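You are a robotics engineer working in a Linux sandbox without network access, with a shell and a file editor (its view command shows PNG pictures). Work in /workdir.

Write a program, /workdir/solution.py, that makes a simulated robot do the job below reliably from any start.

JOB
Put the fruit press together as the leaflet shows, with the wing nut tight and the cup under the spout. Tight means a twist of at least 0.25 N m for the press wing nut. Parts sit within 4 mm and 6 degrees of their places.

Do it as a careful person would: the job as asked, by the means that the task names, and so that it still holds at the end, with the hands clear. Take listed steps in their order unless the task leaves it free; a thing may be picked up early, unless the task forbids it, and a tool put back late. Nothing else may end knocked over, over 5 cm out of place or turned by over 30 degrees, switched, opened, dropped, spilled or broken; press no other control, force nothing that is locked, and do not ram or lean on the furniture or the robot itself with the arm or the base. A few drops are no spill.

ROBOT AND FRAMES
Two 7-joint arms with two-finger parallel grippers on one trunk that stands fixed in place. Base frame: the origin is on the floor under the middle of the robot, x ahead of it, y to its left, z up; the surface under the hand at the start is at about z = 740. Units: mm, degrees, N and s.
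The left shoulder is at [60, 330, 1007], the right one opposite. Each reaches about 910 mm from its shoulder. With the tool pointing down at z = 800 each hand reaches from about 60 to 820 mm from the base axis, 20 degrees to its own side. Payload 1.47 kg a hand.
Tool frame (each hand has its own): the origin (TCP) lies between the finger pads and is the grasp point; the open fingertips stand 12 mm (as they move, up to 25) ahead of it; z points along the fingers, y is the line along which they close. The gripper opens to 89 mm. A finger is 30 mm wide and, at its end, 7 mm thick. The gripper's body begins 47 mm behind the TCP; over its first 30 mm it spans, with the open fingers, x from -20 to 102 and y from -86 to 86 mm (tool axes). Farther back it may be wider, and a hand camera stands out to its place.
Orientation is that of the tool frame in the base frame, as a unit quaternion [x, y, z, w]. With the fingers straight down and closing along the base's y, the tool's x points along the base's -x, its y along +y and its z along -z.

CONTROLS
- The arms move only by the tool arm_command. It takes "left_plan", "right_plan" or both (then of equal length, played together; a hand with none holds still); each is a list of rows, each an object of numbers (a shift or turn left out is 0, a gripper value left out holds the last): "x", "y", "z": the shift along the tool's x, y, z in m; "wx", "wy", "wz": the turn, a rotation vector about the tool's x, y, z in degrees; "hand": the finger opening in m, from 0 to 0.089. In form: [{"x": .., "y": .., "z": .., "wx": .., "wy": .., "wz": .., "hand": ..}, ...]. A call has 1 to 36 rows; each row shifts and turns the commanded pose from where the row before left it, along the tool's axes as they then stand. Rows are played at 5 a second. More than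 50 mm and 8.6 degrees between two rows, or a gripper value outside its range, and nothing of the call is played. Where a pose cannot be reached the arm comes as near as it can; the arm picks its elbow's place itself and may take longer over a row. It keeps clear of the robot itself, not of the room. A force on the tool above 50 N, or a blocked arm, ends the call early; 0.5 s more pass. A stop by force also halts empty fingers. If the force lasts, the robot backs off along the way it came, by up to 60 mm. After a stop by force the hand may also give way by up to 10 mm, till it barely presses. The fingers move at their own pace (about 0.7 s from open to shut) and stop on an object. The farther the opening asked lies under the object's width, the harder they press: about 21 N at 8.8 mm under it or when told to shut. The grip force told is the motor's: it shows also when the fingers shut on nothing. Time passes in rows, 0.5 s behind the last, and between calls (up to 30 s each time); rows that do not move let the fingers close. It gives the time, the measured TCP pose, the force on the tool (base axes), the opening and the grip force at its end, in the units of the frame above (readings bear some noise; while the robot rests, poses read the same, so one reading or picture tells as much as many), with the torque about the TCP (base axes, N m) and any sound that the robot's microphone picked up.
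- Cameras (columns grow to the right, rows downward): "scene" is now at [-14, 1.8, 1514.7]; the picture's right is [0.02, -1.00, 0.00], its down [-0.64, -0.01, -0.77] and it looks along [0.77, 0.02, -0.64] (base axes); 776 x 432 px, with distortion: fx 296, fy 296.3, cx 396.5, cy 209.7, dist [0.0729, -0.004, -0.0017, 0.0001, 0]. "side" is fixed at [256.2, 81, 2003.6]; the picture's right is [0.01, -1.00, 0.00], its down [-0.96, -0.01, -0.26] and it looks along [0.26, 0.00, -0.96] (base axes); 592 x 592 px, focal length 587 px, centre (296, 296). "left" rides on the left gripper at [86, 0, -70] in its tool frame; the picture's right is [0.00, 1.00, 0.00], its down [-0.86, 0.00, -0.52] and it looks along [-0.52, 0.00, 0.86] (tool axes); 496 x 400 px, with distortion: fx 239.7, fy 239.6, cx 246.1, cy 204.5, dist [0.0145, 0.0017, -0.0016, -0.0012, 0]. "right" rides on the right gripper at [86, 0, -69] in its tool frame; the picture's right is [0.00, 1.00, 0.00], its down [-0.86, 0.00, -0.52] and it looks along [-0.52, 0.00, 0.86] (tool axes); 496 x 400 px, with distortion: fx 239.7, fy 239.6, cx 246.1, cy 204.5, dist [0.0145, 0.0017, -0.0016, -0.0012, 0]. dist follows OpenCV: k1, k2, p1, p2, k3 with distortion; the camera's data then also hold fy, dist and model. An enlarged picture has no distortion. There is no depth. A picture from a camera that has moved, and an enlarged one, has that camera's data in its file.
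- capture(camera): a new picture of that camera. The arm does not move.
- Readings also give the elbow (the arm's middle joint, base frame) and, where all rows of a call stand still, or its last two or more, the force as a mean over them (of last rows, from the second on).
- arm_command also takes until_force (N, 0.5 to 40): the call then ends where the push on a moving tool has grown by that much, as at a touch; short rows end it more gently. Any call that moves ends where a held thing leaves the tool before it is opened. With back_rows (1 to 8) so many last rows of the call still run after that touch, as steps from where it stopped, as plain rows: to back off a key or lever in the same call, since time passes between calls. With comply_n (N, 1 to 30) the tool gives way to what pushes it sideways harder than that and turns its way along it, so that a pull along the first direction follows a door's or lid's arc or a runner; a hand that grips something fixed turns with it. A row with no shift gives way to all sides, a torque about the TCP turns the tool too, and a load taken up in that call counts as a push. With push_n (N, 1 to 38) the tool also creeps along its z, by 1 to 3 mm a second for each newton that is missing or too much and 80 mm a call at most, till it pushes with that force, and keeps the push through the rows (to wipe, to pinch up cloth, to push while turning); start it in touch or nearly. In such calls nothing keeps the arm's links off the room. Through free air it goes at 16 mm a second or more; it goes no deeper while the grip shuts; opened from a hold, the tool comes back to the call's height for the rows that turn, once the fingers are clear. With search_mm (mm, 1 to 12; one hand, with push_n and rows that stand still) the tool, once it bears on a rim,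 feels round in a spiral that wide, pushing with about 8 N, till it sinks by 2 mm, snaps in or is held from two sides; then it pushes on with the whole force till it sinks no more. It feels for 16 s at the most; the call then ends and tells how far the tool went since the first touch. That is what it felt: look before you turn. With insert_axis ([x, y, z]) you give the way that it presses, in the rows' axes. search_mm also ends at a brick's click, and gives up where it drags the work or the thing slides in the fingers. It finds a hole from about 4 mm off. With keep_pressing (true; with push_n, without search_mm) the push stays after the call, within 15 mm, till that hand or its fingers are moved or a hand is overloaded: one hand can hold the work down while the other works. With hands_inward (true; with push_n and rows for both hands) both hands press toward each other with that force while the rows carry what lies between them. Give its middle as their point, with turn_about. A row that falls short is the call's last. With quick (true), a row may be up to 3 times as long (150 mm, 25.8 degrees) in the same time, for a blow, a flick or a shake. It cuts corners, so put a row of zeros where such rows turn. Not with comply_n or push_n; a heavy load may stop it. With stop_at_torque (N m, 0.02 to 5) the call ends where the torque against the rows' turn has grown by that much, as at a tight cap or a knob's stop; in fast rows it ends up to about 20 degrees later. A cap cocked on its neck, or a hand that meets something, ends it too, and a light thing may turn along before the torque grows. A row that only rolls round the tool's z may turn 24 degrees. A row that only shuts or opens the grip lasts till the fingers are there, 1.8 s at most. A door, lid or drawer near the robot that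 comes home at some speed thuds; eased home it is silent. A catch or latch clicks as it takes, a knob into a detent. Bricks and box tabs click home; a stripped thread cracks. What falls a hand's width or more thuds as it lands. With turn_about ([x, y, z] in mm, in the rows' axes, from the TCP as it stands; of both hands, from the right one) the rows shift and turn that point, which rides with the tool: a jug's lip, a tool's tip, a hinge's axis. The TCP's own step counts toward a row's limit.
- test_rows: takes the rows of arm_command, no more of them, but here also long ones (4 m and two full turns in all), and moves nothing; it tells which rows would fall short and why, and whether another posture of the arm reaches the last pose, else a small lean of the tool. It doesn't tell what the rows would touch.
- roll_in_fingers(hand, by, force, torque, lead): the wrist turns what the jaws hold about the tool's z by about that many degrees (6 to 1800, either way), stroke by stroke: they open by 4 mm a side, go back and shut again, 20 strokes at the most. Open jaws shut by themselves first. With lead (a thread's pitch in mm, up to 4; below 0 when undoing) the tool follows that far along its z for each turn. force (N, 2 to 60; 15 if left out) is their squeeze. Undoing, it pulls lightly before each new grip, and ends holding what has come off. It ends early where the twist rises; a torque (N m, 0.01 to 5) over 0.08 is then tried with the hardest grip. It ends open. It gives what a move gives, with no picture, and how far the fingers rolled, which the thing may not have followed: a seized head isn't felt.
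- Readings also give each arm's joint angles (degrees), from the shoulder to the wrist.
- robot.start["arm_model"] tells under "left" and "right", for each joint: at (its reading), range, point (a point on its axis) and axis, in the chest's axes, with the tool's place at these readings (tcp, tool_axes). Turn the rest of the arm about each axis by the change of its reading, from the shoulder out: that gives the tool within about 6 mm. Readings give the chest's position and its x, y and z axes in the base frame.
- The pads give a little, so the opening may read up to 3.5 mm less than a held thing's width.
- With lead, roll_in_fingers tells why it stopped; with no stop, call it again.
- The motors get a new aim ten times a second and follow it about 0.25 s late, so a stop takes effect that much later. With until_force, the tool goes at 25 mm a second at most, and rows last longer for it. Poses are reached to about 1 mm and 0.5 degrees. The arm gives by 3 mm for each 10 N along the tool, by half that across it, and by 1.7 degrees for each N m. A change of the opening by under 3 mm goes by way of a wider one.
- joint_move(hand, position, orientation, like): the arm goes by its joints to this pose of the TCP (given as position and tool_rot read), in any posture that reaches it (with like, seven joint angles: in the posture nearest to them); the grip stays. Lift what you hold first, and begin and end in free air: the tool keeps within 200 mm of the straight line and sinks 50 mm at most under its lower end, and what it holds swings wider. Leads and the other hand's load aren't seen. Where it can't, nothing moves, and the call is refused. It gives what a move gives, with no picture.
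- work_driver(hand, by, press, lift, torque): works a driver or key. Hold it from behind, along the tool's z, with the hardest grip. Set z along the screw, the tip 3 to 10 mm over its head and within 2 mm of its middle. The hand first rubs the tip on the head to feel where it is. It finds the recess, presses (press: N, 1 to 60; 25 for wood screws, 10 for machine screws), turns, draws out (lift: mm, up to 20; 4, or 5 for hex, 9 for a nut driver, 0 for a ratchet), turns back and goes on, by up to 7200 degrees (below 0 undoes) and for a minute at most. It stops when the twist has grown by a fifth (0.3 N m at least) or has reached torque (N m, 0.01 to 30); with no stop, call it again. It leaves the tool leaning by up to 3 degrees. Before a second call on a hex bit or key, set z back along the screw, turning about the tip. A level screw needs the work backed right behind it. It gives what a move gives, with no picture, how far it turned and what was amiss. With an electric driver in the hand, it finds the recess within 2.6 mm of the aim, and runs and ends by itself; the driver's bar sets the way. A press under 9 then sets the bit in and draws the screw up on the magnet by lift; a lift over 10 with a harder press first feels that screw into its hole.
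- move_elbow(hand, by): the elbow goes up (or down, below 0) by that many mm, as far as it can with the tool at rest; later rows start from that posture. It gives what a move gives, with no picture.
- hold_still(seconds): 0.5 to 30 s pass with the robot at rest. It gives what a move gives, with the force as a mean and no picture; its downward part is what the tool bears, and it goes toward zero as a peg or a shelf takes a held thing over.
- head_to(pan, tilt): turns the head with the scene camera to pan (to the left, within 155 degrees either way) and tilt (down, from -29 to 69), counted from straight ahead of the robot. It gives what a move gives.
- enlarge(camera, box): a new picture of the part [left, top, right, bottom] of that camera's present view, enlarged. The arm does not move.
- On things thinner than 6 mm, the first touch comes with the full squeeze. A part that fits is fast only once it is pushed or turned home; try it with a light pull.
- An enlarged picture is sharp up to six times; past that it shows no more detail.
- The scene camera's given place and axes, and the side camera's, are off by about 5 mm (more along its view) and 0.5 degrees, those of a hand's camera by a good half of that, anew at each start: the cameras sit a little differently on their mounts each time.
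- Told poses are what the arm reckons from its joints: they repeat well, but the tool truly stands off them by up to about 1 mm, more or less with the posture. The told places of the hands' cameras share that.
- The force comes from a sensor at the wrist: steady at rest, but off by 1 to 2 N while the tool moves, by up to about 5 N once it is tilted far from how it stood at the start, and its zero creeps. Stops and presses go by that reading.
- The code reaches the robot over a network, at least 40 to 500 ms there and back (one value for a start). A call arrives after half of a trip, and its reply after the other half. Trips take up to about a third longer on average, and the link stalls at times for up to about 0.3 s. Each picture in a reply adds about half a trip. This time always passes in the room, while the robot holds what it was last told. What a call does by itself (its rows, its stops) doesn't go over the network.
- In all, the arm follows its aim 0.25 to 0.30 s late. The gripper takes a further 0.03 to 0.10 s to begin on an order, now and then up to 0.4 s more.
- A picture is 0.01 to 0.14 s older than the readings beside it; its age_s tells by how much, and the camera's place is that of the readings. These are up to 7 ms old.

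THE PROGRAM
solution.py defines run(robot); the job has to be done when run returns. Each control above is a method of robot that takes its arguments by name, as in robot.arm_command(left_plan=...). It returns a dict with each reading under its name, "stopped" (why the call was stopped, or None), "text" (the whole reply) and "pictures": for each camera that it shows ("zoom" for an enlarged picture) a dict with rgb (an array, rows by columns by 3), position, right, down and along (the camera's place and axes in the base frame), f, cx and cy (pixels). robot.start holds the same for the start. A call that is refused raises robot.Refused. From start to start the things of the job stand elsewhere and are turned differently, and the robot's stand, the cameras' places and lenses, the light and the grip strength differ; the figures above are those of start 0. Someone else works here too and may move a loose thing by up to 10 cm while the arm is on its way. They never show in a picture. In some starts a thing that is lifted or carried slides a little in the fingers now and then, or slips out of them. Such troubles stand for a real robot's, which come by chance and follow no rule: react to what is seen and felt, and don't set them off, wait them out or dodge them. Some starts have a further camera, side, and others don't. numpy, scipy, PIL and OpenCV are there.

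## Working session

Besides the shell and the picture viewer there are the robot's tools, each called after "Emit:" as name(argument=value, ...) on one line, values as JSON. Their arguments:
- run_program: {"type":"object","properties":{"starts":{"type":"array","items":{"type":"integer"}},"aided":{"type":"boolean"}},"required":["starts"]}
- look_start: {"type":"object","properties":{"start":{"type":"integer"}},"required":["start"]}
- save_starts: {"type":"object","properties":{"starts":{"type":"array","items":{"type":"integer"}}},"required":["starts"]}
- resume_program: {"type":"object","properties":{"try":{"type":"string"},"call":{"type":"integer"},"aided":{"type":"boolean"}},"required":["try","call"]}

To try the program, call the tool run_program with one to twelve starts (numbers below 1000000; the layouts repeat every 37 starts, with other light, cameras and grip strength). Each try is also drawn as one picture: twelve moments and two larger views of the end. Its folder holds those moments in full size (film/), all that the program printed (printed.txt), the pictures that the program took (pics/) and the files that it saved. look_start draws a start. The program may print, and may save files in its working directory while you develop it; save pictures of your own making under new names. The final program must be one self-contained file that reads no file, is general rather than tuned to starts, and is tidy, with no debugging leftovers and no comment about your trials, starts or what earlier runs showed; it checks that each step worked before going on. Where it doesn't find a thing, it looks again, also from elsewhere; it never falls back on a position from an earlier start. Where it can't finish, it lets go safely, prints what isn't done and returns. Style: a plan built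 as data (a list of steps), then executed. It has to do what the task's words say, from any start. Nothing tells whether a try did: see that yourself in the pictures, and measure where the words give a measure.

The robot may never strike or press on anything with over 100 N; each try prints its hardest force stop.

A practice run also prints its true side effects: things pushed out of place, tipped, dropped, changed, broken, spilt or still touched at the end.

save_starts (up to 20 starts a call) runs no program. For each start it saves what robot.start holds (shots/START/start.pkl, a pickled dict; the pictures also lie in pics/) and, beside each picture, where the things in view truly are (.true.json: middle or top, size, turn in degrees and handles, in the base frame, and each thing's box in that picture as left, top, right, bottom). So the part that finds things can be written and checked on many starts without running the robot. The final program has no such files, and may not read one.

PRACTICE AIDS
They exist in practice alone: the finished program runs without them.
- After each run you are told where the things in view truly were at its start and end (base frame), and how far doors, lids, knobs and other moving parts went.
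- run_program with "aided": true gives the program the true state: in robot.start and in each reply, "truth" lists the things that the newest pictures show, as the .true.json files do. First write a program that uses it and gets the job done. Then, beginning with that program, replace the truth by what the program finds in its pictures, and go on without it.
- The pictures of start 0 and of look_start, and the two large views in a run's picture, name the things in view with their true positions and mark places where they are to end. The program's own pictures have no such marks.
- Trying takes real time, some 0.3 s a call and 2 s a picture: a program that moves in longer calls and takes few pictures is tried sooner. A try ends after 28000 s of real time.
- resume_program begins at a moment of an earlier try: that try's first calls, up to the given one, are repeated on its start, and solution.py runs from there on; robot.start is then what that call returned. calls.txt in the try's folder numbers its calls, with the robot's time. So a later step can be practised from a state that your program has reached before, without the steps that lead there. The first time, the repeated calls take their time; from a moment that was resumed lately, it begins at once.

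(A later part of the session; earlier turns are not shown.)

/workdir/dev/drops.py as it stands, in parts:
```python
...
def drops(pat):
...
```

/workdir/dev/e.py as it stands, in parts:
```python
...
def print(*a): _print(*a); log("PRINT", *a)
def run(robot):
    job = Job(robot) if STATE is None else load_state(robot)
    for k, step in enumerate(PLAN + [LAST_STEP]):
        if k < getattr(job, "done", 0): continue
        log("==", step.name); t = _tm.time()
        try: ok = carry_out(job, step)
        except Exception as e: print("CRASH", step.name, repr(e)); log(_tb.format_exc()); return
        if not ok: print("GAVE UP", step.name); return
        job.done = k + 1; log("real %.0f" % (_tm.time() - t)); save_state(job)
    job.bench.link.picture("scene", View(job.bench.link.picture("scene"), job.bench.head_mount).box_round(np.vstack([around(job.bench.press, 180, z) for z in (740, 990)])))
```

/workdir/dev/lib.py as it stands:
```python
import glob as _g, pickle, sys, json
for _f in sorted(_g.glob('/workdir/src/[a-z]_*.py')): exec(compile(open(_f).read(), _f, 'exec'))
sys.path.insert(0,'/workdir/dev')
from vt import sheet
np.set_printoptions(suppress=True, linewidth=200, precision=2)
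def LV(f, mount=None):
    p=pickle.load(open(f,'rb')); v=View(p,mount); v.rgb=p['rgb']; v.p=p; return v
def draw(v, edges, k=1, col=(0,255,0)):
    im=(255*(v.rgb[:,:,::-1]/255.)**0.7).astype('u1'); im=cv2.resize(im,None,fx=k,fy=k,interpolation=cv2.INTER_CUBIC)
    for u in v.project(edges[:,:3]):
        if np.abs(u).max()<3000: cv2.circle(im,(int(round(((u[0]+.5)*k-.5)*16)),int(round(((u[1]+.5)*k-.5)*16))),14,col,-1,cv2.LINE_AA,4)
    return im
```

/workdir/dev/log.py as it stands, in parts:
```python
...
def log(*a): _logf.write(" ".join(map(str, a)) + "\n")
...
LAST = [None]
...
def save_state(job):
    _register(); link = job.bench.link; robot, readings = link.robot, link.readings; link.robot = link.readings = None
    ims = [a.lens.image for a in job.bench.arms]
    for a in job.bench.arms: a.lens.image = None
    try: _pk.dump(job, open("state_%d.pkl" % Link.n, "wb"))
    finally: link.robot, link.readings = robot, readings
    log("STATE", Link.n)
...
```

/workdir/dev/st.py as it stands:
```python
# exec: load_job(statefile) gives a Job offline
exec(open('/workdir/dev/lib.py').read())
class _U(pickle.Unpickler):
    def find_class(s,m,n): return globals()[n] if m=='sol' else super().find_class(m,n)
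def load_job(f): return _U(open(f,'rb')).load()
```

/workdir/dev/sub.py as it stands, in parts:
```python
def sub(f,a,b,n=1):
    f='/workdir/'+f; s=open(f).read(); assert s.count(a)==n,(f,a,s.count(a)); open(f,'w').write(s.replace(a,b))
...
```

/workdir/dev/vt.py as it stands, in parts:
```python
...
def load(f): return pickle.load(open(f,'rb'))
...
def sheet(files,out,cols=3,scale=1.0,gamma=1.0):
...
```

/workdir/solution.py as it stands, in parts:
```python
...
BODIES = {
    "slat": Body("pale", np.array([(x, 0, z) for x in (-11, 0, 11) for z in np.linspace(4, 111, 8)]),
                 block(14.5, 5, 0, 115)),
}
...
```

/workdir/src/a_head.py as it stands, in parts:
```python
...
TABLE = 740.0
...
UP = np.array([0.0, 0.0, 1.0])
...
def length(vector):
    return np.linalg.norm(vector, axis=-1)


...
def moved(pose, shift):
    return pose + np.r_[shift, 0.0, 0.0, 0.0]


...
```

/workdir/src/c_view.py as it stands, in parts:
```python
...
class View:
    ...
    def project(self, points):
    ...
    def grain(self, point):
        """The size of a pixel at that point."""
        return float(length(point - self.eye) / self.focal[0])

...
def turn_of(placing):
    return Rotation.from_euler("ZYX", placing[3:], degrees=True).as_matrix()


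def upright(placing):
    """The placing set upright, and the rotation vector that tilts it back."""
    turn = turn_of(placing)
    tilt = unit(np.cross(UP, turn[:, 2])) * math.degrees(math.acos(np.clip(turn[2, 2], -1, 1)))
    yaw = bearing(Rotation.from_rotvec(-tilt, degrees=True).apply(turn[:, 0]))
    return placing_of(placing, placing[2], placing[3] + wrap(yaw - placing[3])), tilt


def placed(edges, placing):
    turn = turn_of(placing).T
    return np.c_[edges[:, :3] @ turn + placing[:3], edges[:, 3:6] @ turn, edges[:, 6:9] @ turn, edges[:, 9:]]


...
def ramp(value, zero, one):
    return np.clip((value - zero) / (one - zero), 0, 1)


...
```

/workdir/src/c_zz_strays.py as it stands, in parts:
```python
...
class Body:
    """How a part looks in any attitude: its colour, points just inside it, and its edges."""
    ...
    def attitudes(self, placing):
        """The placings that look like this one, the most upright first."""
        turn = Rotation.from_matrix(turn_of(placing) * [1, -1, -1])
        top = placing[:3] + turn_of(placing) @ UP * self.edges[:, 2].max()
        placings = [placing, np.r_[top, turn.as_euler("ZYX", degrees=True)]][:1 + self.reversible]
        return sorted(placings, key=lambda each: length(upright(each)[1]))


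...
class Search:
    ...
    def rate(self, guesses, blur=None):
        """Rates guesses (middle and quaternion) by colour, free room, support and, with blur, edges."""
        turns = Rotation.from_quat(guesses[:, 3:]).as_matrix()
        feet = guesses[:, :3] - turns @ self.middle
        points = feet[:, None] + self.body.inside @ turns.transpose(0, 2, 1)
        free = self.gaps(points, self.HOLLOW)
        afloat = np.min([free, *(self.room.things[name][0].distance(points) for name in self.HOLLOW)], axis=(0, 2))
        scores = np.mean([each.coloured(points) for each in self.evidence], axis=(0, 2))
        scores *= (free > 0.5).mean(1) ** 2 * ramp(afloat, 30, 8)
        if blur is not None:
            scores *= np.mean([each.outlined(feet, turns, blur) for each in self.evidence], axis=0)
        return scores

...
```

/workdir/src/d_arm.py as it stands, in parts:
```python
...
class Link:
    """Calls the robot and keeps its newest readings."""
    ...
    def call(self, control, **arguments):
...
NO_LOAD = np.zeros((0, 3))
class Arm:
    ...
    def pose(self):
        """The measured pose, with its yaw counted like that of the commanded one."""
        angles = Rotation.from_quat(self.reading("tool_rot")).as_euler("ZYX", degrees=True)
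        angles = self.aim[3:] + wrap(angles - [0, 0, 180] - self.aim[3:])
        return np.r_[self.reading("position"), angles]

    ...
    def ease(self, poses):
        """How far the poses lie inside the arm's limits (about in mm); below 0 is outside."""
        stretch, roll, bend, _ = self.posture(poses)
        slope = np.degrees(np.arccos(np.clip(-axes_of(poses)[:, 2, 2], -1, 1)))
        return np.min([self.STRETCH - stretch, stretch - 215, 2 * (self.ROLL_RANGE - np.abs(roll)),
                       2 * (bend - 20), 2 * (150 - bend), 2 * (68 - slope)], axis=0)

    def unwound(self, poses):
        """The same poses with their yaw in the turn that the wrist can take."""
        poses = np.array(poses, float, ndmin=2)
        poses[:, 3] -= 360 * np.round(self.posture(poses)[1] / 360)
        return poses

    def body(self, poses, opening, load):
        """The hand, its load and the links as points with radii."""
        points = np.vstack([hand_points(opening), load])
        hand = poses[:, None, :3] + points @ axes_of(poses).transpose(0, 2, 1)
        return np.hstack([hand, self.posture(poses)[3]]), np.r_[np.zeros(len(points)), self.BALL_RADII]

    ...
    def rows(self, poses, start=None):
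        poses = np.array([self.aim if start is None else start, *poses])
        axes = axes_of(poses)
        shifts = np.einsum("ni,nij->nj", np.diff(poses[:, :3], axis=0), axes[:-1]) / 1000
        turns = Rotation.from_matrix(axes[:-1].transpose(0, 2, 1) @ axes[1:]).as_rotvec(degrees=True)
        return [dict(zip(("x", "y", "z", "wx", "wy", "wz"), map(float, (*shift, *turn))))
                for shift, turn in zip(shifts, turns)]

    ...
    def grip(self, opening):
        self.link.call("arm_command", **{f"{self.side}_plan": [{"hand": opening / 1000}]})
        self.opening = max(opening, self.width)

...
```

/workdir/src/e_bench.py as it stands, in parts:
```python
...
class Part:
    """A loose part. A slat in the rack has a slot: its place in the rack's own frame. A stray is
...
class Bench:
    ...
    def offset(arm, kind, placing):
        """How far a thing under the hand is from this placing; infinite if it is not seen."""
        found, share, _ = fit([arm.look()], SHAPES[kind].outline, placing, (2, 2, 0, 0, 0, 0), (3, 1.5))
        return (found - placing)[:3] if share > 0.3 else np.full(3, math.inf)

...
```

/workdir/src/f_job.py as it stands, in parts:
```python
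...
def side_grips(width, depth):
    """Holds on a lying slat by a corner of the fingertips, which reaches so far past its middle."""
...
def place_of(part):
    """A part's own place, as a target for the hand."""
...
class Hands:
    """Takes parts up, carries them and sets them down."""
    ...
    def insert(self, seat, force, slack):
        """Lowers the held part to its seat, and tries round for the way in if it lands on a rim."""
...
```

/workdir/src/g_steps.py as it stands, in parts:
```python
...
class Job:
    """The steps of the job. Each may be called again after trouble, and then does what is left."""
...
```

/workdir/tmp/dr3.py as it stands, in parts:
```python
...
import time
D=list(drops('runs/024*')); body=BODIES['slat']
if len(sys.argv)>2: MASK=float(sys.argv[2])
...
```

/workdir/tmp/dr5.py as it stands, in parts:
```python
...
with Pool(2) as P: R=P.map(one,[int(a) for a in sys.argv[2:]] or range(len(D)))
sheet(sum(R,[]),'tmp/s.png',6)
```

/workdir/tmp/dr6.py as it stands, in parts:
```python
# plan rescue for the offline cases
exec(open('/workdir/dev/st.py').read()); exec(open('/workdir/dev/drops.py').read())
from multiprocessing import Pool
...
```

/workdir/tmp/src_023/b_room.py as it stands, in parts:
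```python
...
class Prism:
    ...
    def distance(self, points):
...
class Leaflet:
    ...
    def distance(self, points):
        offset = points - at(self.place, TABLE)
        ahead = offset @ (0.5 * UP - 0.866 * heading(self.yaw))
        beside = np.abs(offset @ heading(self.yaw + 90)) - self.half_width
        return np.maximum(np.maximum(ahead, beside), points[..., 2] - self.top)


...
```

```bash
cd /workdir && cat > tmp/dr7.py <<'E'
exec(open('/workdir/dev/st.py').read()); exec(open('/workdir/dev/drops.py').read())
D=list(drops('runs/024*')); R=pickle.load(open('tmp/found_024.pkl','rb')); ims=[]
from collections import Counter
for k in map(int,sys.argv[1:]):
    d=D[k]; b=d['job'].bench; p=R[k][0][0]; part=Part('slat',p,stray=True); best=[]
    for part.placing in BODIES['slat'].attitudes(p):
        T=place_of(part)
        for arm in b.arms:
            for g in sum([side_grips(*s) for s in ((10,11),(29,9),(29,3.3),(29,.5))],[]):
                for y in T.yaws:
                    P=arm.unwound([g.pose(T.foot[:3]+s,y+g.skew,T.tilt) for s in [0,*T.shifts]]); e=arm.ease(P).min()
                    if e<1: continue
                    pts,rad=arm.body(P,min(g.width+26,89),NO_LOAD)
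                    G={(n if isinstance(n,str) else n.kind):min((s.distance(pts)-rad).min() for s in S) for n,S in b.room.things.items() if S}
                    G['table']=(pts[...,2]-rad).min()-TABLE+1.5; w=min(G,key=G.get)
                    best.append((round(G[w],1),w,g.lean,g.width,round(g.low),round(g.offset[0])))
    print(k,len(best),sorted(best)[::-1][:4])
    c=p[:3]+turn_of(p)@(57.5*UP); v=min(d['views'],key=lambda v:length(v.project(c)-[246,150])); u=v.project(c); h=150/v.grain(c); s=330/(2*h)
    im=cv2.warpAffine(draw(v,placed(BODIES['slat'].edges[::9],p)),np.array([[s,0,165-s*u[0]],[0,s,165-s*u[1]]]),(330,330),flags=cv2.INTER_CUBIC)
    cv2.putText(im,str(k),(4,20),0,.7,(0,255,0),2); ims.append(im)
sheet(ims,'tmp/s.png',4)
E
python3 tmp/dr7.py 2 4 13 15 16 17 22 24
```

```text
2 108 [(np.float64(-0.2), 'table', 52, 29, 77, 29), (np.float64(-0.2), 'table', -52, 29, 77, -29), (np.float64(-0.6), 'table', 40, 29, 81, 28), (np.float64(-0.6), 'table', -40, 29, 81, -28)]
4 40 [(np.float64(-9.6), 'tray', 52, 10, 33, 19), (np.float64(-11.4), 'tray', -52, 10, 33, -19), (np.float64(-12.7), 'leaflet', 52, 10, 33, 19), (np.float64(-12.7), 'leaflet', -52, 10, 33, -19)]
13 62 [(np.float64(-7.4), 'leaflet', 28, 29, 87, 25), (np.float64(-7.4), 'leaflet', 28, 29, 87, 23), (np.float64(-8.8), 'table', 28, 29, 87, 17), (np.float64(-9.0), 'leaflet', 40, 29, 81, 19)]
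15 90 [(np.float64(21.0), 'rack', 52, 29, 77, 29), (np.float64(21.0), 'rack', -52, 29, 77, -29), (np.float64(20.8), 'rack', 40, 29, 81, 28), (np.float64(20.8), 'rack', -40, 29, 81, -28)]
16 79 [(np.float64(1.2), 'tray', 52, 29, 33, 29), (np.float64(1.2), 'tray', -52, 29, 33, -29), (np.float64(-0.5), 'table', 52, 29, 33, 26), (np.float64(-0.5), 'table', -52, 29, 33, -26)]
17 69 [(np.float64(0.0), 'board', 52, 29, 77, 29), (np.float64(0.0), 'board', 52, 29, 77, 26), (np.float64(0.0), 'board', 52, 29, 55, 29), (np.float64(0.0), 'board', 52, 29, 55, 26)]
22 18 [(np.float64(5.2), 'rack', 28, 29, 87, 25), (np.float64(4.0), 'rack', 28, 29, 43, 25), (np.float64(2.4), 'rack', 28, 29, 87, 23), (np.float64(2.2), 'rack', 28, 29, 43, 23)]
24 108 [(np.float64(8.8), 'rack', 52, 29, 33, 29), (np.float64(8.8), 'rack', 52, 29, 33, 29), (np.float64(8.8), 'rack', -52, 29, 33, -29), (np.float64(8.7), 'slat', -52, 29, 33, -29)]
```

View /workdir/tmp/s.png

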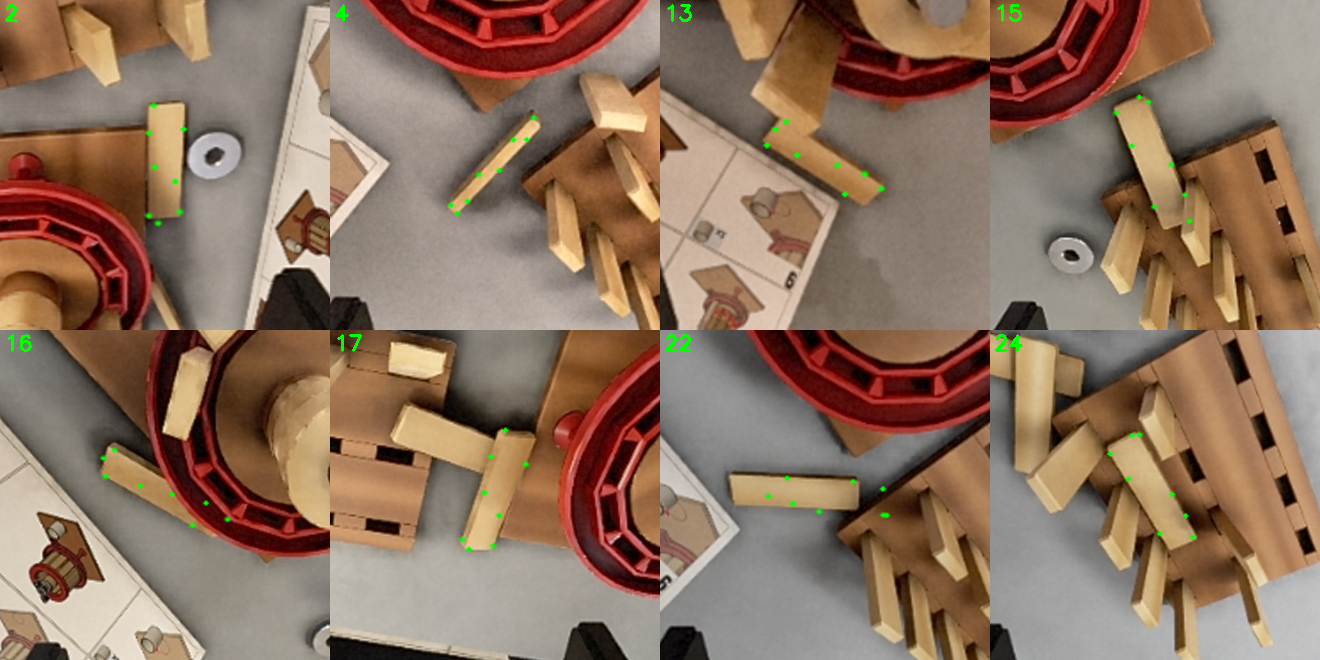

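```bash
cd /workdir && python3 - <<'E'
import sys; sys.path.insert(0,'dev')
from sub import *
sub('src/c_zz_strays.py','''        scores *= (free > 0.5).mean(1) ** 2 * ramp(afloat, 30, 8)
''','''        scores *= (free > 0.5).mean(1) ** 2 * ramp(afloat, 30, 8)
        if not self.body.reversible:
            scores *= ramp(turns[:, 2, 2], -3, 0)
''')
E
cat > dev/inj.py <<'E'
# deliberate drops, handled by the program's own recovery
RNG = np.random.default_rng(); PLANNED = [False]; JOB = [None]; CHANCE = {"slat": 0.3}; OTHER = 0.25; RESCUING = [False]
_play = Arm.play
def play(self, poses, opening=None, **o):
    if not PLANNED[0] or JOB[0].hands.hold is None: return _play(self, poses, opening, **o)
    hold = JOB[0].hands.hold; PLANNED[0] = False
    poses = np.array(poses); k = int(RNG.integers(len(poses))); lead = max(0, k - 30)
    if lead: _play(self, poses[:lead]); poses = poses[lead:]; k -= lead
    part = poses[:k + 3]; rows = self.rows(part); rows[min(k + 1, len(rows) - 1)]["hand"] = min(hold.grip.width + 8, 89) / 1000
    self.link.call("arm_command", **{self.side + "_plan": rows}, **o); self.aim = self.pose
    log("DROP", hold.part.kind, self.aim[:3].round())
    self.play([moved(self.aim, 25 * UP)])
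    return "a held thing left the tool"
Arm.play = play
_bring0 = Hands.bring
def bring(self, target):
    PLANNED[0] = not RESCUING[0] and DROPS[0] == 0 and RNG.random() < CHANCE.get(self.hold.part.kind, OTHER); DROPS[0] += PLANNED[0]
    return _bring0(self, target)
Hands.bring = bring
DROPS = [0]
_carry_out = carry_out
def carry_out(job, step):
    JOB[0] = job; DROPS[0] = 0; return _carry_out(job, step)
_recover = Job.recover
def recover(self, attempt):
    RESCUING[0] = True
    try: _recover(self, attempt)
    finally: RESCUING[0] = False
Job.recover = recover
E
cat >> dev/log.py <<'E'
_bfit = Body.fit
def _body_fit(self, views, guess):
    global fit
    keep, fit = fit, _fit
    p, sh = _bfit(self, views, guess); fit = keep; c = p[:3] + turn_of(p) @ UP * self.edges[:, 2].max() / 2
    t = min(LAST[0].get("truth") or [dict(centre=(0, 0, 0), name="", tilt=0)], key=lambda t: length(t["centre"] - c))
    log("   STRAY #%d" % Link.n, guess.round(1).tolist(), "->", p.round(1), "share %.2f tilt %.0f" % (sh, length(upright(p)[1])), "| truth", t["name"], (c - t["centre"]).round(1), t["tilt"]); return p, sh
Body.fit = _body_fit
_take = Hands.take
def _logged_take(self, hold):
    if hold.part.stray: log("   RESCUE", hold.arm.side, hold.grip, "worth %.0f" % hold.worth); save_state(JOB[0]) if "JOB" in globals() else None
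    return _take(self, hold)
Hands.take = _logged_take
E
sed -i 's/        if not ok: print("GAVE UP", step.name); return/        if not ok: print("GAVE UP", step.name); save_state(job); return/' dev/e.py
cat dev/e.py dev/inj.py > tmp/e2.py && dev/mk.sh tmp/e2.py && cat dev/dry.py | head -80; cat dev/dryall.sh dev/f.sh
```

```text
# kinematic dry run of the planning on saved layouts (dev only): python3 dev/dry.py seed jitter starts...
exec(open('/workdir/dev/lib.py').read())
import time, copy, traceback
LAY=pickle.load(open('/workdir/tmp/layouts.pkl','rb'))
class Fake:
    class Refused(Exception): pass
    def __init__(s,n):
        s.start=pickle.load(open(f'/workdir/shots/{n}/start.pkl','rb')); s.r={k:v for k,v in s.start.items() if k!='pictures'}; s.t=0; s.calls=0; s.pics=0
    def out(s,stopped=None):
        s.calls+=1; s.t+=0.9
        for a in s.job.bench.arms:
            s.r[a.side+'_elbow']=np.array(a.posture(a.aim[None])[3][0,-1]); s.r[a.side+'_joint angles']=[0]*7
        return dict(s.r,stopped=stopped)
    def arm_command(s,**k):
        for h in('left','right'):
            for row in k.get(h+'_plan',[]):
                R=Rotation.from_quat(s.r[h+'_tool_rot']); d=np.array([row.get(c,0) for c in 'xyz'])*1000; w=np.array([row.get('w'+c,0) for c in 'xyz'])
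                assert length(d)<=50 and (length(w)<=8.6 or length(w[:2])<1e-6 and abs(w[2])<=24),(d,w)
                s.r[h+'_position']=s.r[h+'_position']+R.apply(d); s.r[h+'_tool_rot']=(R*Rotation.from_rotvec(w,degrees=True)).as_quat(); s.t+=max(0.2,length(d)/25*('until_force' in k))
                if 'hand' in row: s.r[h+'_grip_width']=row['hand']*1000 or s.w
        if k.get('until_force') in (3,6,8,10):
            for h in('left','right'):
                if h+'_plan' in k and s.job.hands.hold: s.r[h+'_position']=s.r[h+'_position']+3*UP
        if 'until_force' in k and k['until_force']==5: return s.out('pull')
        if k.get('stop_at_torque') and s.job.nut_turned>2000: s.seated=True; return s.out('torque')
        if getattr(s,'seated',0):
            for h in('left','right'): s.r[h+'_moment']=[0,0,1.0]
        return s.out()
    def joint_move(s,hand,position,orientation,like): s.r[hand+'_position']=np.array(position); s.r[hand+'_tool_rot']=orientation; s.t+=2.5; return s.out()
    def move_elbow(s,**k): s.t-=0.9; return s.out()
def stub(job,robot,d):
    b=job.bench
    def find_press():
        job.clear_hands(); b.set_press(d['press'].copy())
    def survey():
        job.clear_hands(); b.room.things.pop('unseen',None)
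        if b.rack is not None: return
        for p in d['leaflet']: b.room.things['leaflet']=[Leaflet(p,p[3])]
        b.put_rack(d['rack'].copy())
        for k in b.wanted:
            for p in d[k]: b.put(Part(k,p),p.copy())
    b.find_press=find_press; b.survey=survey
    for a in b.arms:
        def look(points=None): robot.pics+=1
        a.look=look; a.search=lambda *x:None
    g=globals()
    def spot(views,shape,centre,half,z=TABLE,strictness=1): return [np.array(centre,float).copy()]
    g['spot']=spot; g['fit']=lambda views,outline,guess,freedom,spans=None,mount=None:(guess.copy(),1.0,mount)
    g['best_fit']=lambda view,outline,guess,*a:(guess.copy(),1.0)
    g['fit_press']=lambda views,rough:(rough.copy(),1.0,np.zeros(6))
    take=Hands.take
    def take2(hold,*a,**k):
        robot.w=hold.grip.width; job.note.append('%s%s%+d'%(hold.part.kind[:2],hold.arm.side[0].upper(),hold.grip.lean) if hold.part.kind!='slat' else '%s%s'%(hold.arm.side[0].upper(),hold.grip.lean or '')); return take(job.hands,hold,*a,**k)
    job.hands.take=take2; job.note=[]
    sd=Hands.set_down
    def sd2(s): job.note.append('>'); return sd(job.hands,s)
    job.hands.set_down=sd2
def layout(n,rng,jit):
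    d=copy.deepcopy(LAY[n])
    if n==4: d['cup']=[placing_of((225,-271))]
    if jit:
        sh=np.r_[rng.uniform(-jit,jit)*0.5,rng.uniform(-jit,jit)*1.5,0,0,0,0]
        for k,v in d.items():
            for p in (v if isinstance(v,list) else [v]): p+=sh
    return d
if __name__=='__main__':
    rng=np.random.default_rng(int(sys.argv[1]))
    for n in map(int,sys.argv[3:]):
        d=layout(n,rng,float(sys.argv[2])); robot=Fake(n); job=robot.job=Job(robot); stub(job,robot,d); t=time.time(); res='ok'
        exec(open('/workdir/dev/drysteps.py').read())
        print(n,d['press'][:2].round(),res,'sim%d calls%d pics%d cpu%d'%(robot.t,robot.calls,robot.pics,time.time()-t),' '.join(job.note),flush=True)
#!/bin/bash
cd /workdir; export OMP_NUM_THREADS=1 OPENBLAS_NUM_THREADS=1
(timeout 560 python3 dev/dry.py $1 $2 0 2 4 6 7 8 10 12 14 16 > tmp/d1.txt 2>&1 &  timeout 560 python3 dev/dry.py $1 $2 1 3 5 9 11 13 15 17 18 19 > tmp/d2.txt 2>&1; wait); sort -n tmp/d1.txt tmp/d2.txt
#!/bin/bash
sed -e "s/{'camera': '\([a-z]*\)'.*/\1/" -e 's/  */ /g' -e 's/_outline//' -e "s/{'until_f': \([0-9]*\)}/u\1/" -e 's/; the commanded.*//' -e "s/{'stop_at': 0.3}/T/" -e 's/the torque grew by the amount asked/TQ/' | cut -c1-${1:-150}
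```

Emit:
run_program(starts=[75,78], aided=true)

```text
start 75: the program ran to its end; ended at 792 s after 331 calls; force stops 0; side effects: press slat2 is still touched; picture: runs/026_start75/film.png
truly, at the start (base frame, mm): fruit press base middle [460.0, -128.0, 857.0], turned -90.0 degrees; press slat middle [406.0, 264.0, 803.0], turned -78.0 degrees; press slat middle [418.0, 206.0, 803.0], turned -78.0 degrees; press slat middle [431.0, 147.0, 803.0], turned -78.0 degrees; press slat middle [443.0, 88.0, 803.0], turned -78.0 degrees; press slat middle [471.0, 278.0, 803.0], turned -78.0 degrees; press slat middle [483.0, 219.0, 803.0], turned -78.0 degrees; press slat middle [495.0, 161.0, 803.0], turned -78.0 degrees; press slat middle [508.0, 102.0, 803.0], turned -78.0 degrees; press slat middle [535.0, 292.0, 803.0], turned -78.0 degrees; press slat middle [548.0, 233.0, 803.0], turned -78.0 degrees; press slat middle [560.0, 174.0, 803.0], turned -78.0 degrees; press slat middle [572.0, 116.0, 803.0], turned -78.0 degrees; pressing plate middle [275.0, -552.0, 760.0], turned -68.0 degrees; spacer block middle [310.0, -121.0, 755.0], turned 178.0 degrees; spacer block middle [468.0, -339.0, 755.0], turned -25.0 degrees
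truly, at the end (base frame, mm): fruit press base middle [460.0, -128.0, 857.0], turned -90.0 degrees; press slat middle [460.0, -160.0, 873.0], turned 0.0 degrees; press slat middle [422.0, 96.0, 809.0], turned -122.0 degrees; press slat middle [426.0, 83.0, 776.0], turned -12.0 degrees; press slat middle [550.0, -93.0, 882.0], turned -91.0 degrees; press slat middle [495.0, -150.0, 873.0], turned 30.0 degrees; press slat middle [521.0, -126.0, 873.0], turned -120.0 degrees; press slat middle [468.0, 140.0, 803.0], turned -75.0 degrees; press slat middle [493.0, 84.0, 803.0], turned -75.0 degrees; press slat middle [500.0, 272.0, 803.0], turned -75.0 degrees; press slat middle [516.0, 215.0, 803.0], turned -75.0 degrees; press slat middle [532.0, 157.0, 803.0], turned -75.0 degrees; press slat middle [557.0, 101.0, 803.0], turned -74.0 degrees; pressing plate middle [461.0, -90.0, 836.0], turned 175.0 degrees; spacer block middle [461.0, -90.0, 871.0], turned 87.0 degrees; spacer block middle [460.0, -91.0, 901.0], turned 45.0 degrees
put the pressing plate on the spindle: the plate has been moved
put the pressing plate on the spindle: the right hand did not arrive: a held thing left the tool
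stand slat 2 in its pocket: the left hand did not arrive: a held thing left the tool
stand slat 2 in its pocket: the slat is not where it was
stand slat 2 in its pocket: the fingers met something on their way to the slat
stand slat 4 in its pocket: the left hand did not arrive: a held thing left the tool
stand slat 4 in its pocket: the left hand did not arrive: it fell short
stand slat 4 in its pocket: the fingers missed the slat
stand slat 4 in its pocket: the right hand did not arrive: it fell short
stand slat 4 in its pocket: the right hand did not arrive: it fell short
GAVE UP stand slat 4 in its pocket

start 78: the program ran to its end; ended at 443 s after 194 calls; force stops 0; side effects: press block2 on the floor; picture: runs/026_start78/film.png
truly, at the start (base frame, mm): fruit press base middle [396.0, -292.0, 857.0], turned 86.0 degrees; press slat middle [441.0, 115.0, 803.0], turned -89.0 degrees; press slat middle [442.0, 55.0, 803.0], turned -89.0 degrees; press slat middle [442.0, -5.0, 803.0], turned -89.0 degrees; press slat middle [443.0, -65.0, 803.0], turned -89.0 degrees; press slat middle [507.0, 116.0, 803.0], turned -89.0 degrees; press slat middle [508.0, 56.0, 803.0], turned -89.0 degrees; press slat middle [508.0, -4.0, 803.0], turned -89.0 degrees; press slat middle [509.0, -64.0, 803.0], turned -89.0 degrees; press slat middle [573.0, 116.0, 803.0], turned -89.0 degrees; press slat middle [574.0, 56.0, 803.0], turned -89.0 degrees; press slat middle [574.0, -4.0, 803.0], turned -89.0 degrees; press slat middle [575.0, -64.0, 803.0], turned -89.0 degrees; pressing plate middle [281.0, -694.0, 760.0], turned 141.0 degrees; spacer block middle [406.0, -513.0, 755.0], turned -47.0 degrees; spacer block middle [421.0, -607.0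, 755.0], turned -68.0 degrees
truly, at the end (base frame, mm): fruit press base middle [396.0, -292.0, 857.0], turned 86.0 degrees; press slat middle [441.0, 115.0, 803.0], turned -89.0 degrees; press slat middle [442.0, 55.0, 803.0], turned -89.0 degrees; press slat middle [442.0, -5.0, 803.0], turned -89.0 degrees; press slat middle [443.0, -65.0, 803.0], turned -89.0 degrees; press slat middle [507.0, 116.0, 803.0], turned -89.0 degrees; press slat middle [508.0, 56.0, 803.0], turned -89.0 degrees; press slat middle [508.0, -4.0, 803.0], turned -89.0 degrees; press slat middle [509.0, -64.0, 803.0], turned -89.0 degrees; press slat middle [573.0, 116.0, 803.0], turned -89.0 degrees; press slat middle [574.0, 56.0, 803.0], turned -89.0 degrees; press slat middle [574.0, -4.0, 803.0], turned -89.0 degrees; press slat middle [575.0, -64.0, 803.0], turned -89.0 degrees; pressing plate middle [394.0, -329.0, 836.0], turned -159.0 degrees; spacer block middle [394.0, -328.0, 901.0], turned -6.0 degrees; spacer block middle [785.0, 3993.0, 26.0], turned -83.0 degrees
put spacer 3 on the spindle: the right hand did not arrive: stopped in row 14 (right hand): the held thing left the tool; the commanded pose is now the measured one
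put spacer 3 on the spindle: the right hand did not arrive: a held thing left the tool
put spacer 3 on the spindle: the right hand did not arrive: stopped in row 21 (right hand): the held thing left the tool; the commanded pose is now the measured one
CRASH put spacer 3 on the spindle ValueError('zero-size array to reduction operation minimum which has no identity')
```

```bash
cd /workdir && grep -n "DROP\|STRAY\|RESCUE\|PRINT\|^==\|STATE" runs/026_start75/log.txt | dev/f.sh 230; echo; sed -n '/spacer 3 on the spindle$/,$p' runs/026_start78/log.txt | grep -v "capture\|enlarge" | dev/f.sh 200 | cut -c1-200 | grep -v " n[0-9]* p.*w88" | tail -60
```

```text
1:== find the press and its parts
44:STATE 29
45:== put the pressing plate on the spindle
53:PRINT put the pressing plate on the spindle: the plate has been moved
67:DROP plate [ 464. -87. 1035.]
69:PRINT put the pressing plate on the spindle: the right hand did not arrive: a held thing left the tool
88: STRAY #64 [279.0, -243.2, 739.9, -63.1, -0.3, 0.9] -> [ 279.1 -243.1 740.7 -63.2 0.1 -0. ] share 0.73 tilt 0 | truth pressing plate [ 0.2 -1.1 0.7] 0
112:STATE 83
113:== put spacer 1 on the spindle
128:STATE 94
129:== put spacer 2 on the spindle
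144:STATE 105
145:== put spacer 3 on the spindle
160:STATE 116
161:== stand slat 1 in its pocket
183:STATE 133
184:== stand slat 2 in its pocket
192:DROP slat [ 430. 187. 1008.]
194:PRINT stand slat 2 in its pocket: the left hand did not arrive: a held thing left the tool
219: STRAY #163 [453.3, 119.5, 806.5, -122.2, 58.7, 133.5] -> [ 453.6 119.7 808.5 -120.5 59.4 134.6] share 0.93 tilt 111 | truth press slat [-0.1 0.3 1. ] 70
226:PRINT stand slat 2 in its pocket: the slat is not where it was
248: STRAY #187 [453.4, 121.0, 809.0, -118.2, 57.7, 137.1] -> [ 453.5 119.7 808. -120.6 59.5 134.4] share 0.91 tilt 111 | truth press slat [-0.2 0.3 0.6] 70
252: RESCUE left Grip(offset=array([25.02, 0. , 88.85]), lean=40, width=29, low=np.float64(59.430796490030744), skew=90) worth 3
253:STATE 189
259:PRINT stand slat 2 in its pocket: the fingers met something on their way to the slat
281: STRAY #214 [426.5, 223.2, 768.7, 19.8, 1.1, 91.4] -> [426.3 222.9 770. 19.8 8.1 89.9] share 0.79 tilt 90 | truth press slat [-0.3 -0.1 3.1] 90
294: STRAY #226 [427.3, 223.9, 778.0, 19.8, 0.1, 89.8] -> [426.9 223.6 773.8 19.8 9.5 90. ] share 0.83 tilt 90 | truth press slat [0.3 0.6 6.8] 90
317:STATE 245
318:== stand slat 3 in its pocket
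333:STATE 256
334:== stand slat 4 in its pocket
342:DROP slat [ 530. -90. 1073.]
344:PRINT stand slat 4 in its pocket: the left hand did not arrive: a held thing left the tool
349:PRINT stand slat 4 in its pocket: the left hand did not arrive: it fell short
371: STRAY #287 [467.4, 114.8, 782.1, -160.2, -1.1, 90.1] -> [ 465.1 114.8 769.9 -160.2 -8.5 90.2] share 0.92 tilt 90 | truth press slat [-0.3 -0.2 2.8] 90
375: RESCUE left Grip(offset=array([25.36, 0. , 94.55]), lean=28, width=29, low=np.float64(64.9769099908515), skew=90) worth 4
376:STATE 289
383:PRINT stand slat 4 in its pocket: the fingers missed the slat
405: STRAY #315 [401.9, 205.7, 766.5, 49.5, 5.8, 87.4] -> [401.6 205.4 769.4 49.7 -1.9 90.5] share 0.76 tilt 91 | truth press slat [-0.6 0.4 1.8] 90
409: RESCUE right Grip(offset=array([ 25.02, 0. , 110.85]), lean=40, width=29, low=np.float64(81.43079649003074), skew=90) worth 17
410:STATE 317
421:PRINT stand slat 4 in its pocket: the right hand did not arrive: it fell short
426:PRINT stand slat 4 in its pocket: the right hand did not arrive: it fell short
427:PRINT GAVE UP stand slat 4 in its pocket
428:STATE 331

 #129 joint_move {'hand': 'right', 'position': [187.0, -602.0, 1200.0]}
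 #130 head_to {'pan': -40.0, 'tilt': 55.0}
 #134 joint_move {'hand': 'right', 'position': [407.0, -490.0, 1130.0]}
 fit spacer [ 407.4 -489.4 739.9 0. 0. 0. ] moved [ 0.6 -1.5 0. 0. ] share 0.78
 #137 t294 r n3 p[407.4, -487.2, 803.6] e[100. -11.7 -0.1] F[0.2, 0.2, 1.1] M[-0.05, 0.04, 0.01] w76.0 
 fit spacer [ 407.7 -489.7 739.9 0. 0. 0. ] moved [ 0.3 -0.3 0. 0. ] share 0.74
 #139 t296 r n7 u4 p[407.2, -487.0, 769.2] e[100.1 -12.1 -0.3] F[0.1, -0.4, 0.9] M[0.03, 0.03, 0.01] w76.0 
 #140 t298 r n1 p[407.1, -486.8, 769.0] e[100.1 -12.1 -0.3] F[0.0, 0.1, 0.7] M[-0.01, 0.03, 0.02] w52.0 
 #141 t300 r n3 p[407.1, -487.0, 814.1] e[100.1 -12.1 -0.3] F[0.2, 0.0, 0.2] M[-0.01, 0.03, 0.01] w51.6 
 #142 t305 r n21 p[400.6, -338.5, 1040.4] e[ 0.3 -14. -3.2] F[2.2, -1.6, -0.8] M[0.17, 0.29, -0.01] w0.0 row 21: the held thing left the tool
PRINT put spacer 3 on the spindle: the right hand did not arrive: stopped in row 21 (right hand): the held thing left the tool
 #143 t306 r n1 p[402.3, -336.4, 1047.9] e[ 0.1 -14.6 -3.1] F[0.1, 0.1, 0.8] M[-0.01, 0.05, -0.03] w0.0 
 #144 t308 r n1 p[402.2, -336.5, 1047.8] e[ 0.1 -14.6 -3.1] F[0.2, 0.1, 0.7] M[-0.01, 0.04, -0.03] w61.2 ['heard: thud, thud']
 #145 t309 r n2 p[401.2, -337.1, 1077.6] e[ 0.1 -14.6 -3.1] F[0.4, 0.2, 0.5] M[-0.03, 0.07, -0.04] w61.2 
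 #146 t310 r n2 u10 p[400.9, -337.8, 1069.9] e[ 0.6 -13.9 -3.2] F[0.3, 0.0, 0.7] M[0.0, 0.06, -0.02] w61.2 
 #147 t311 r n4 p[393.1, -329.3, 1040.0] e[ 0.2 -0.2 -0.1] F[0.2, 0.1, 0.8] M[-0.02, 0.02, 0.0] w61.2 
 #148 move_elbow {'hand': 'right', 'by': 200.0}
 fit tray [ 392.3 -329.5 740. 86.7 0. 0. ] moved [-0.5 -0.1 0. -0. ] share 0.81
 #151 move_elbow {'hand': 'right', 'by': 200.0}
 #156 move_elbow {'hand': 'right', 'by': 200.0}
 #171 move_elbow {'hand': 'right', 'by': 200.0}
 #176 move_elbow {'hand': 'right', 'by': 200.0}
 #179 move_elbow {'hand': 'right', 'by': 200.0}
 #182 move_elbow {'hand': 'right', 'by': 200.0}
 #185 move_elbow {'hand': 'right', 'by': 200.0}
 #188 move_elbow {'hand': 'right', 'by': 200.0}
 #193 move_elbow {'hand': 'right', 'by': 200.0}
PRINT CRASH put spacer 3 on the spindle ValueError('zero-size array to reduction operation minimum which has no identity')
Traceback (most recent call last):
 File "solution.py", line 2210, in run
 try: ok = carry_out(job, step)
 ~~~~~~~~~^^^^^^^^^^^
 File "solution.py", line 2237, in carry_out
 JOB[0] = job; DROPS[0] = 0; return _carry_out(job, step)
 ~~~~~~~~~~^^^^^^^^^^^
 File "solution.py", line 2101, in carry_out
 job.recover(attempt)
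 ~~~~~~~~~~~^^^^^^^^^
 File "solution.py", line 2241, in recover
 try: _recover(self, attempt)
 ~~~~~~~~^^^^^^^^^^^^^^^
 File "solution.py", line 1849, in recover
 if self.bench.find_stray(part):
 ~~~~~~~~~~~~~~~~~~~~~^^^^^^
 File "solution.py", line 1378, in find_stray
 for guess in Search(views, body, self.room, self.pale_things()).placings(place):
 ~~~~~~~~~~~~~~~~~~~~~~~~~~~~~~~~~~~~~~~~~~~~~~~~~~~~~~~~~~~^^^^^^^
 File "solution.py", line 808, in placings
 guesses = self.scatter(near)
 File "solution.py", line 777, in scatter
 seeds = np.vstack([seeds[(self.gaps(seeds, self.HOLLOW) > 0.5) & (self.gaps(seeds) < 30)], at(near, TABLE)])
 ~~~~~~~~~^^^^^^^^^^^^^^^^^^^^
 File "solution.py", line 756, in gaps
 gaps = self.room.clearance(points.reshape(-1, 1, 3), np.zeros(1), ("unseen", *ignore))
 File "solution.py", line 188, in clearance
 low = (points[..., 2] - radii).min(0)
ValueError: zero-size array to reduction operation minimum which has no identity
```

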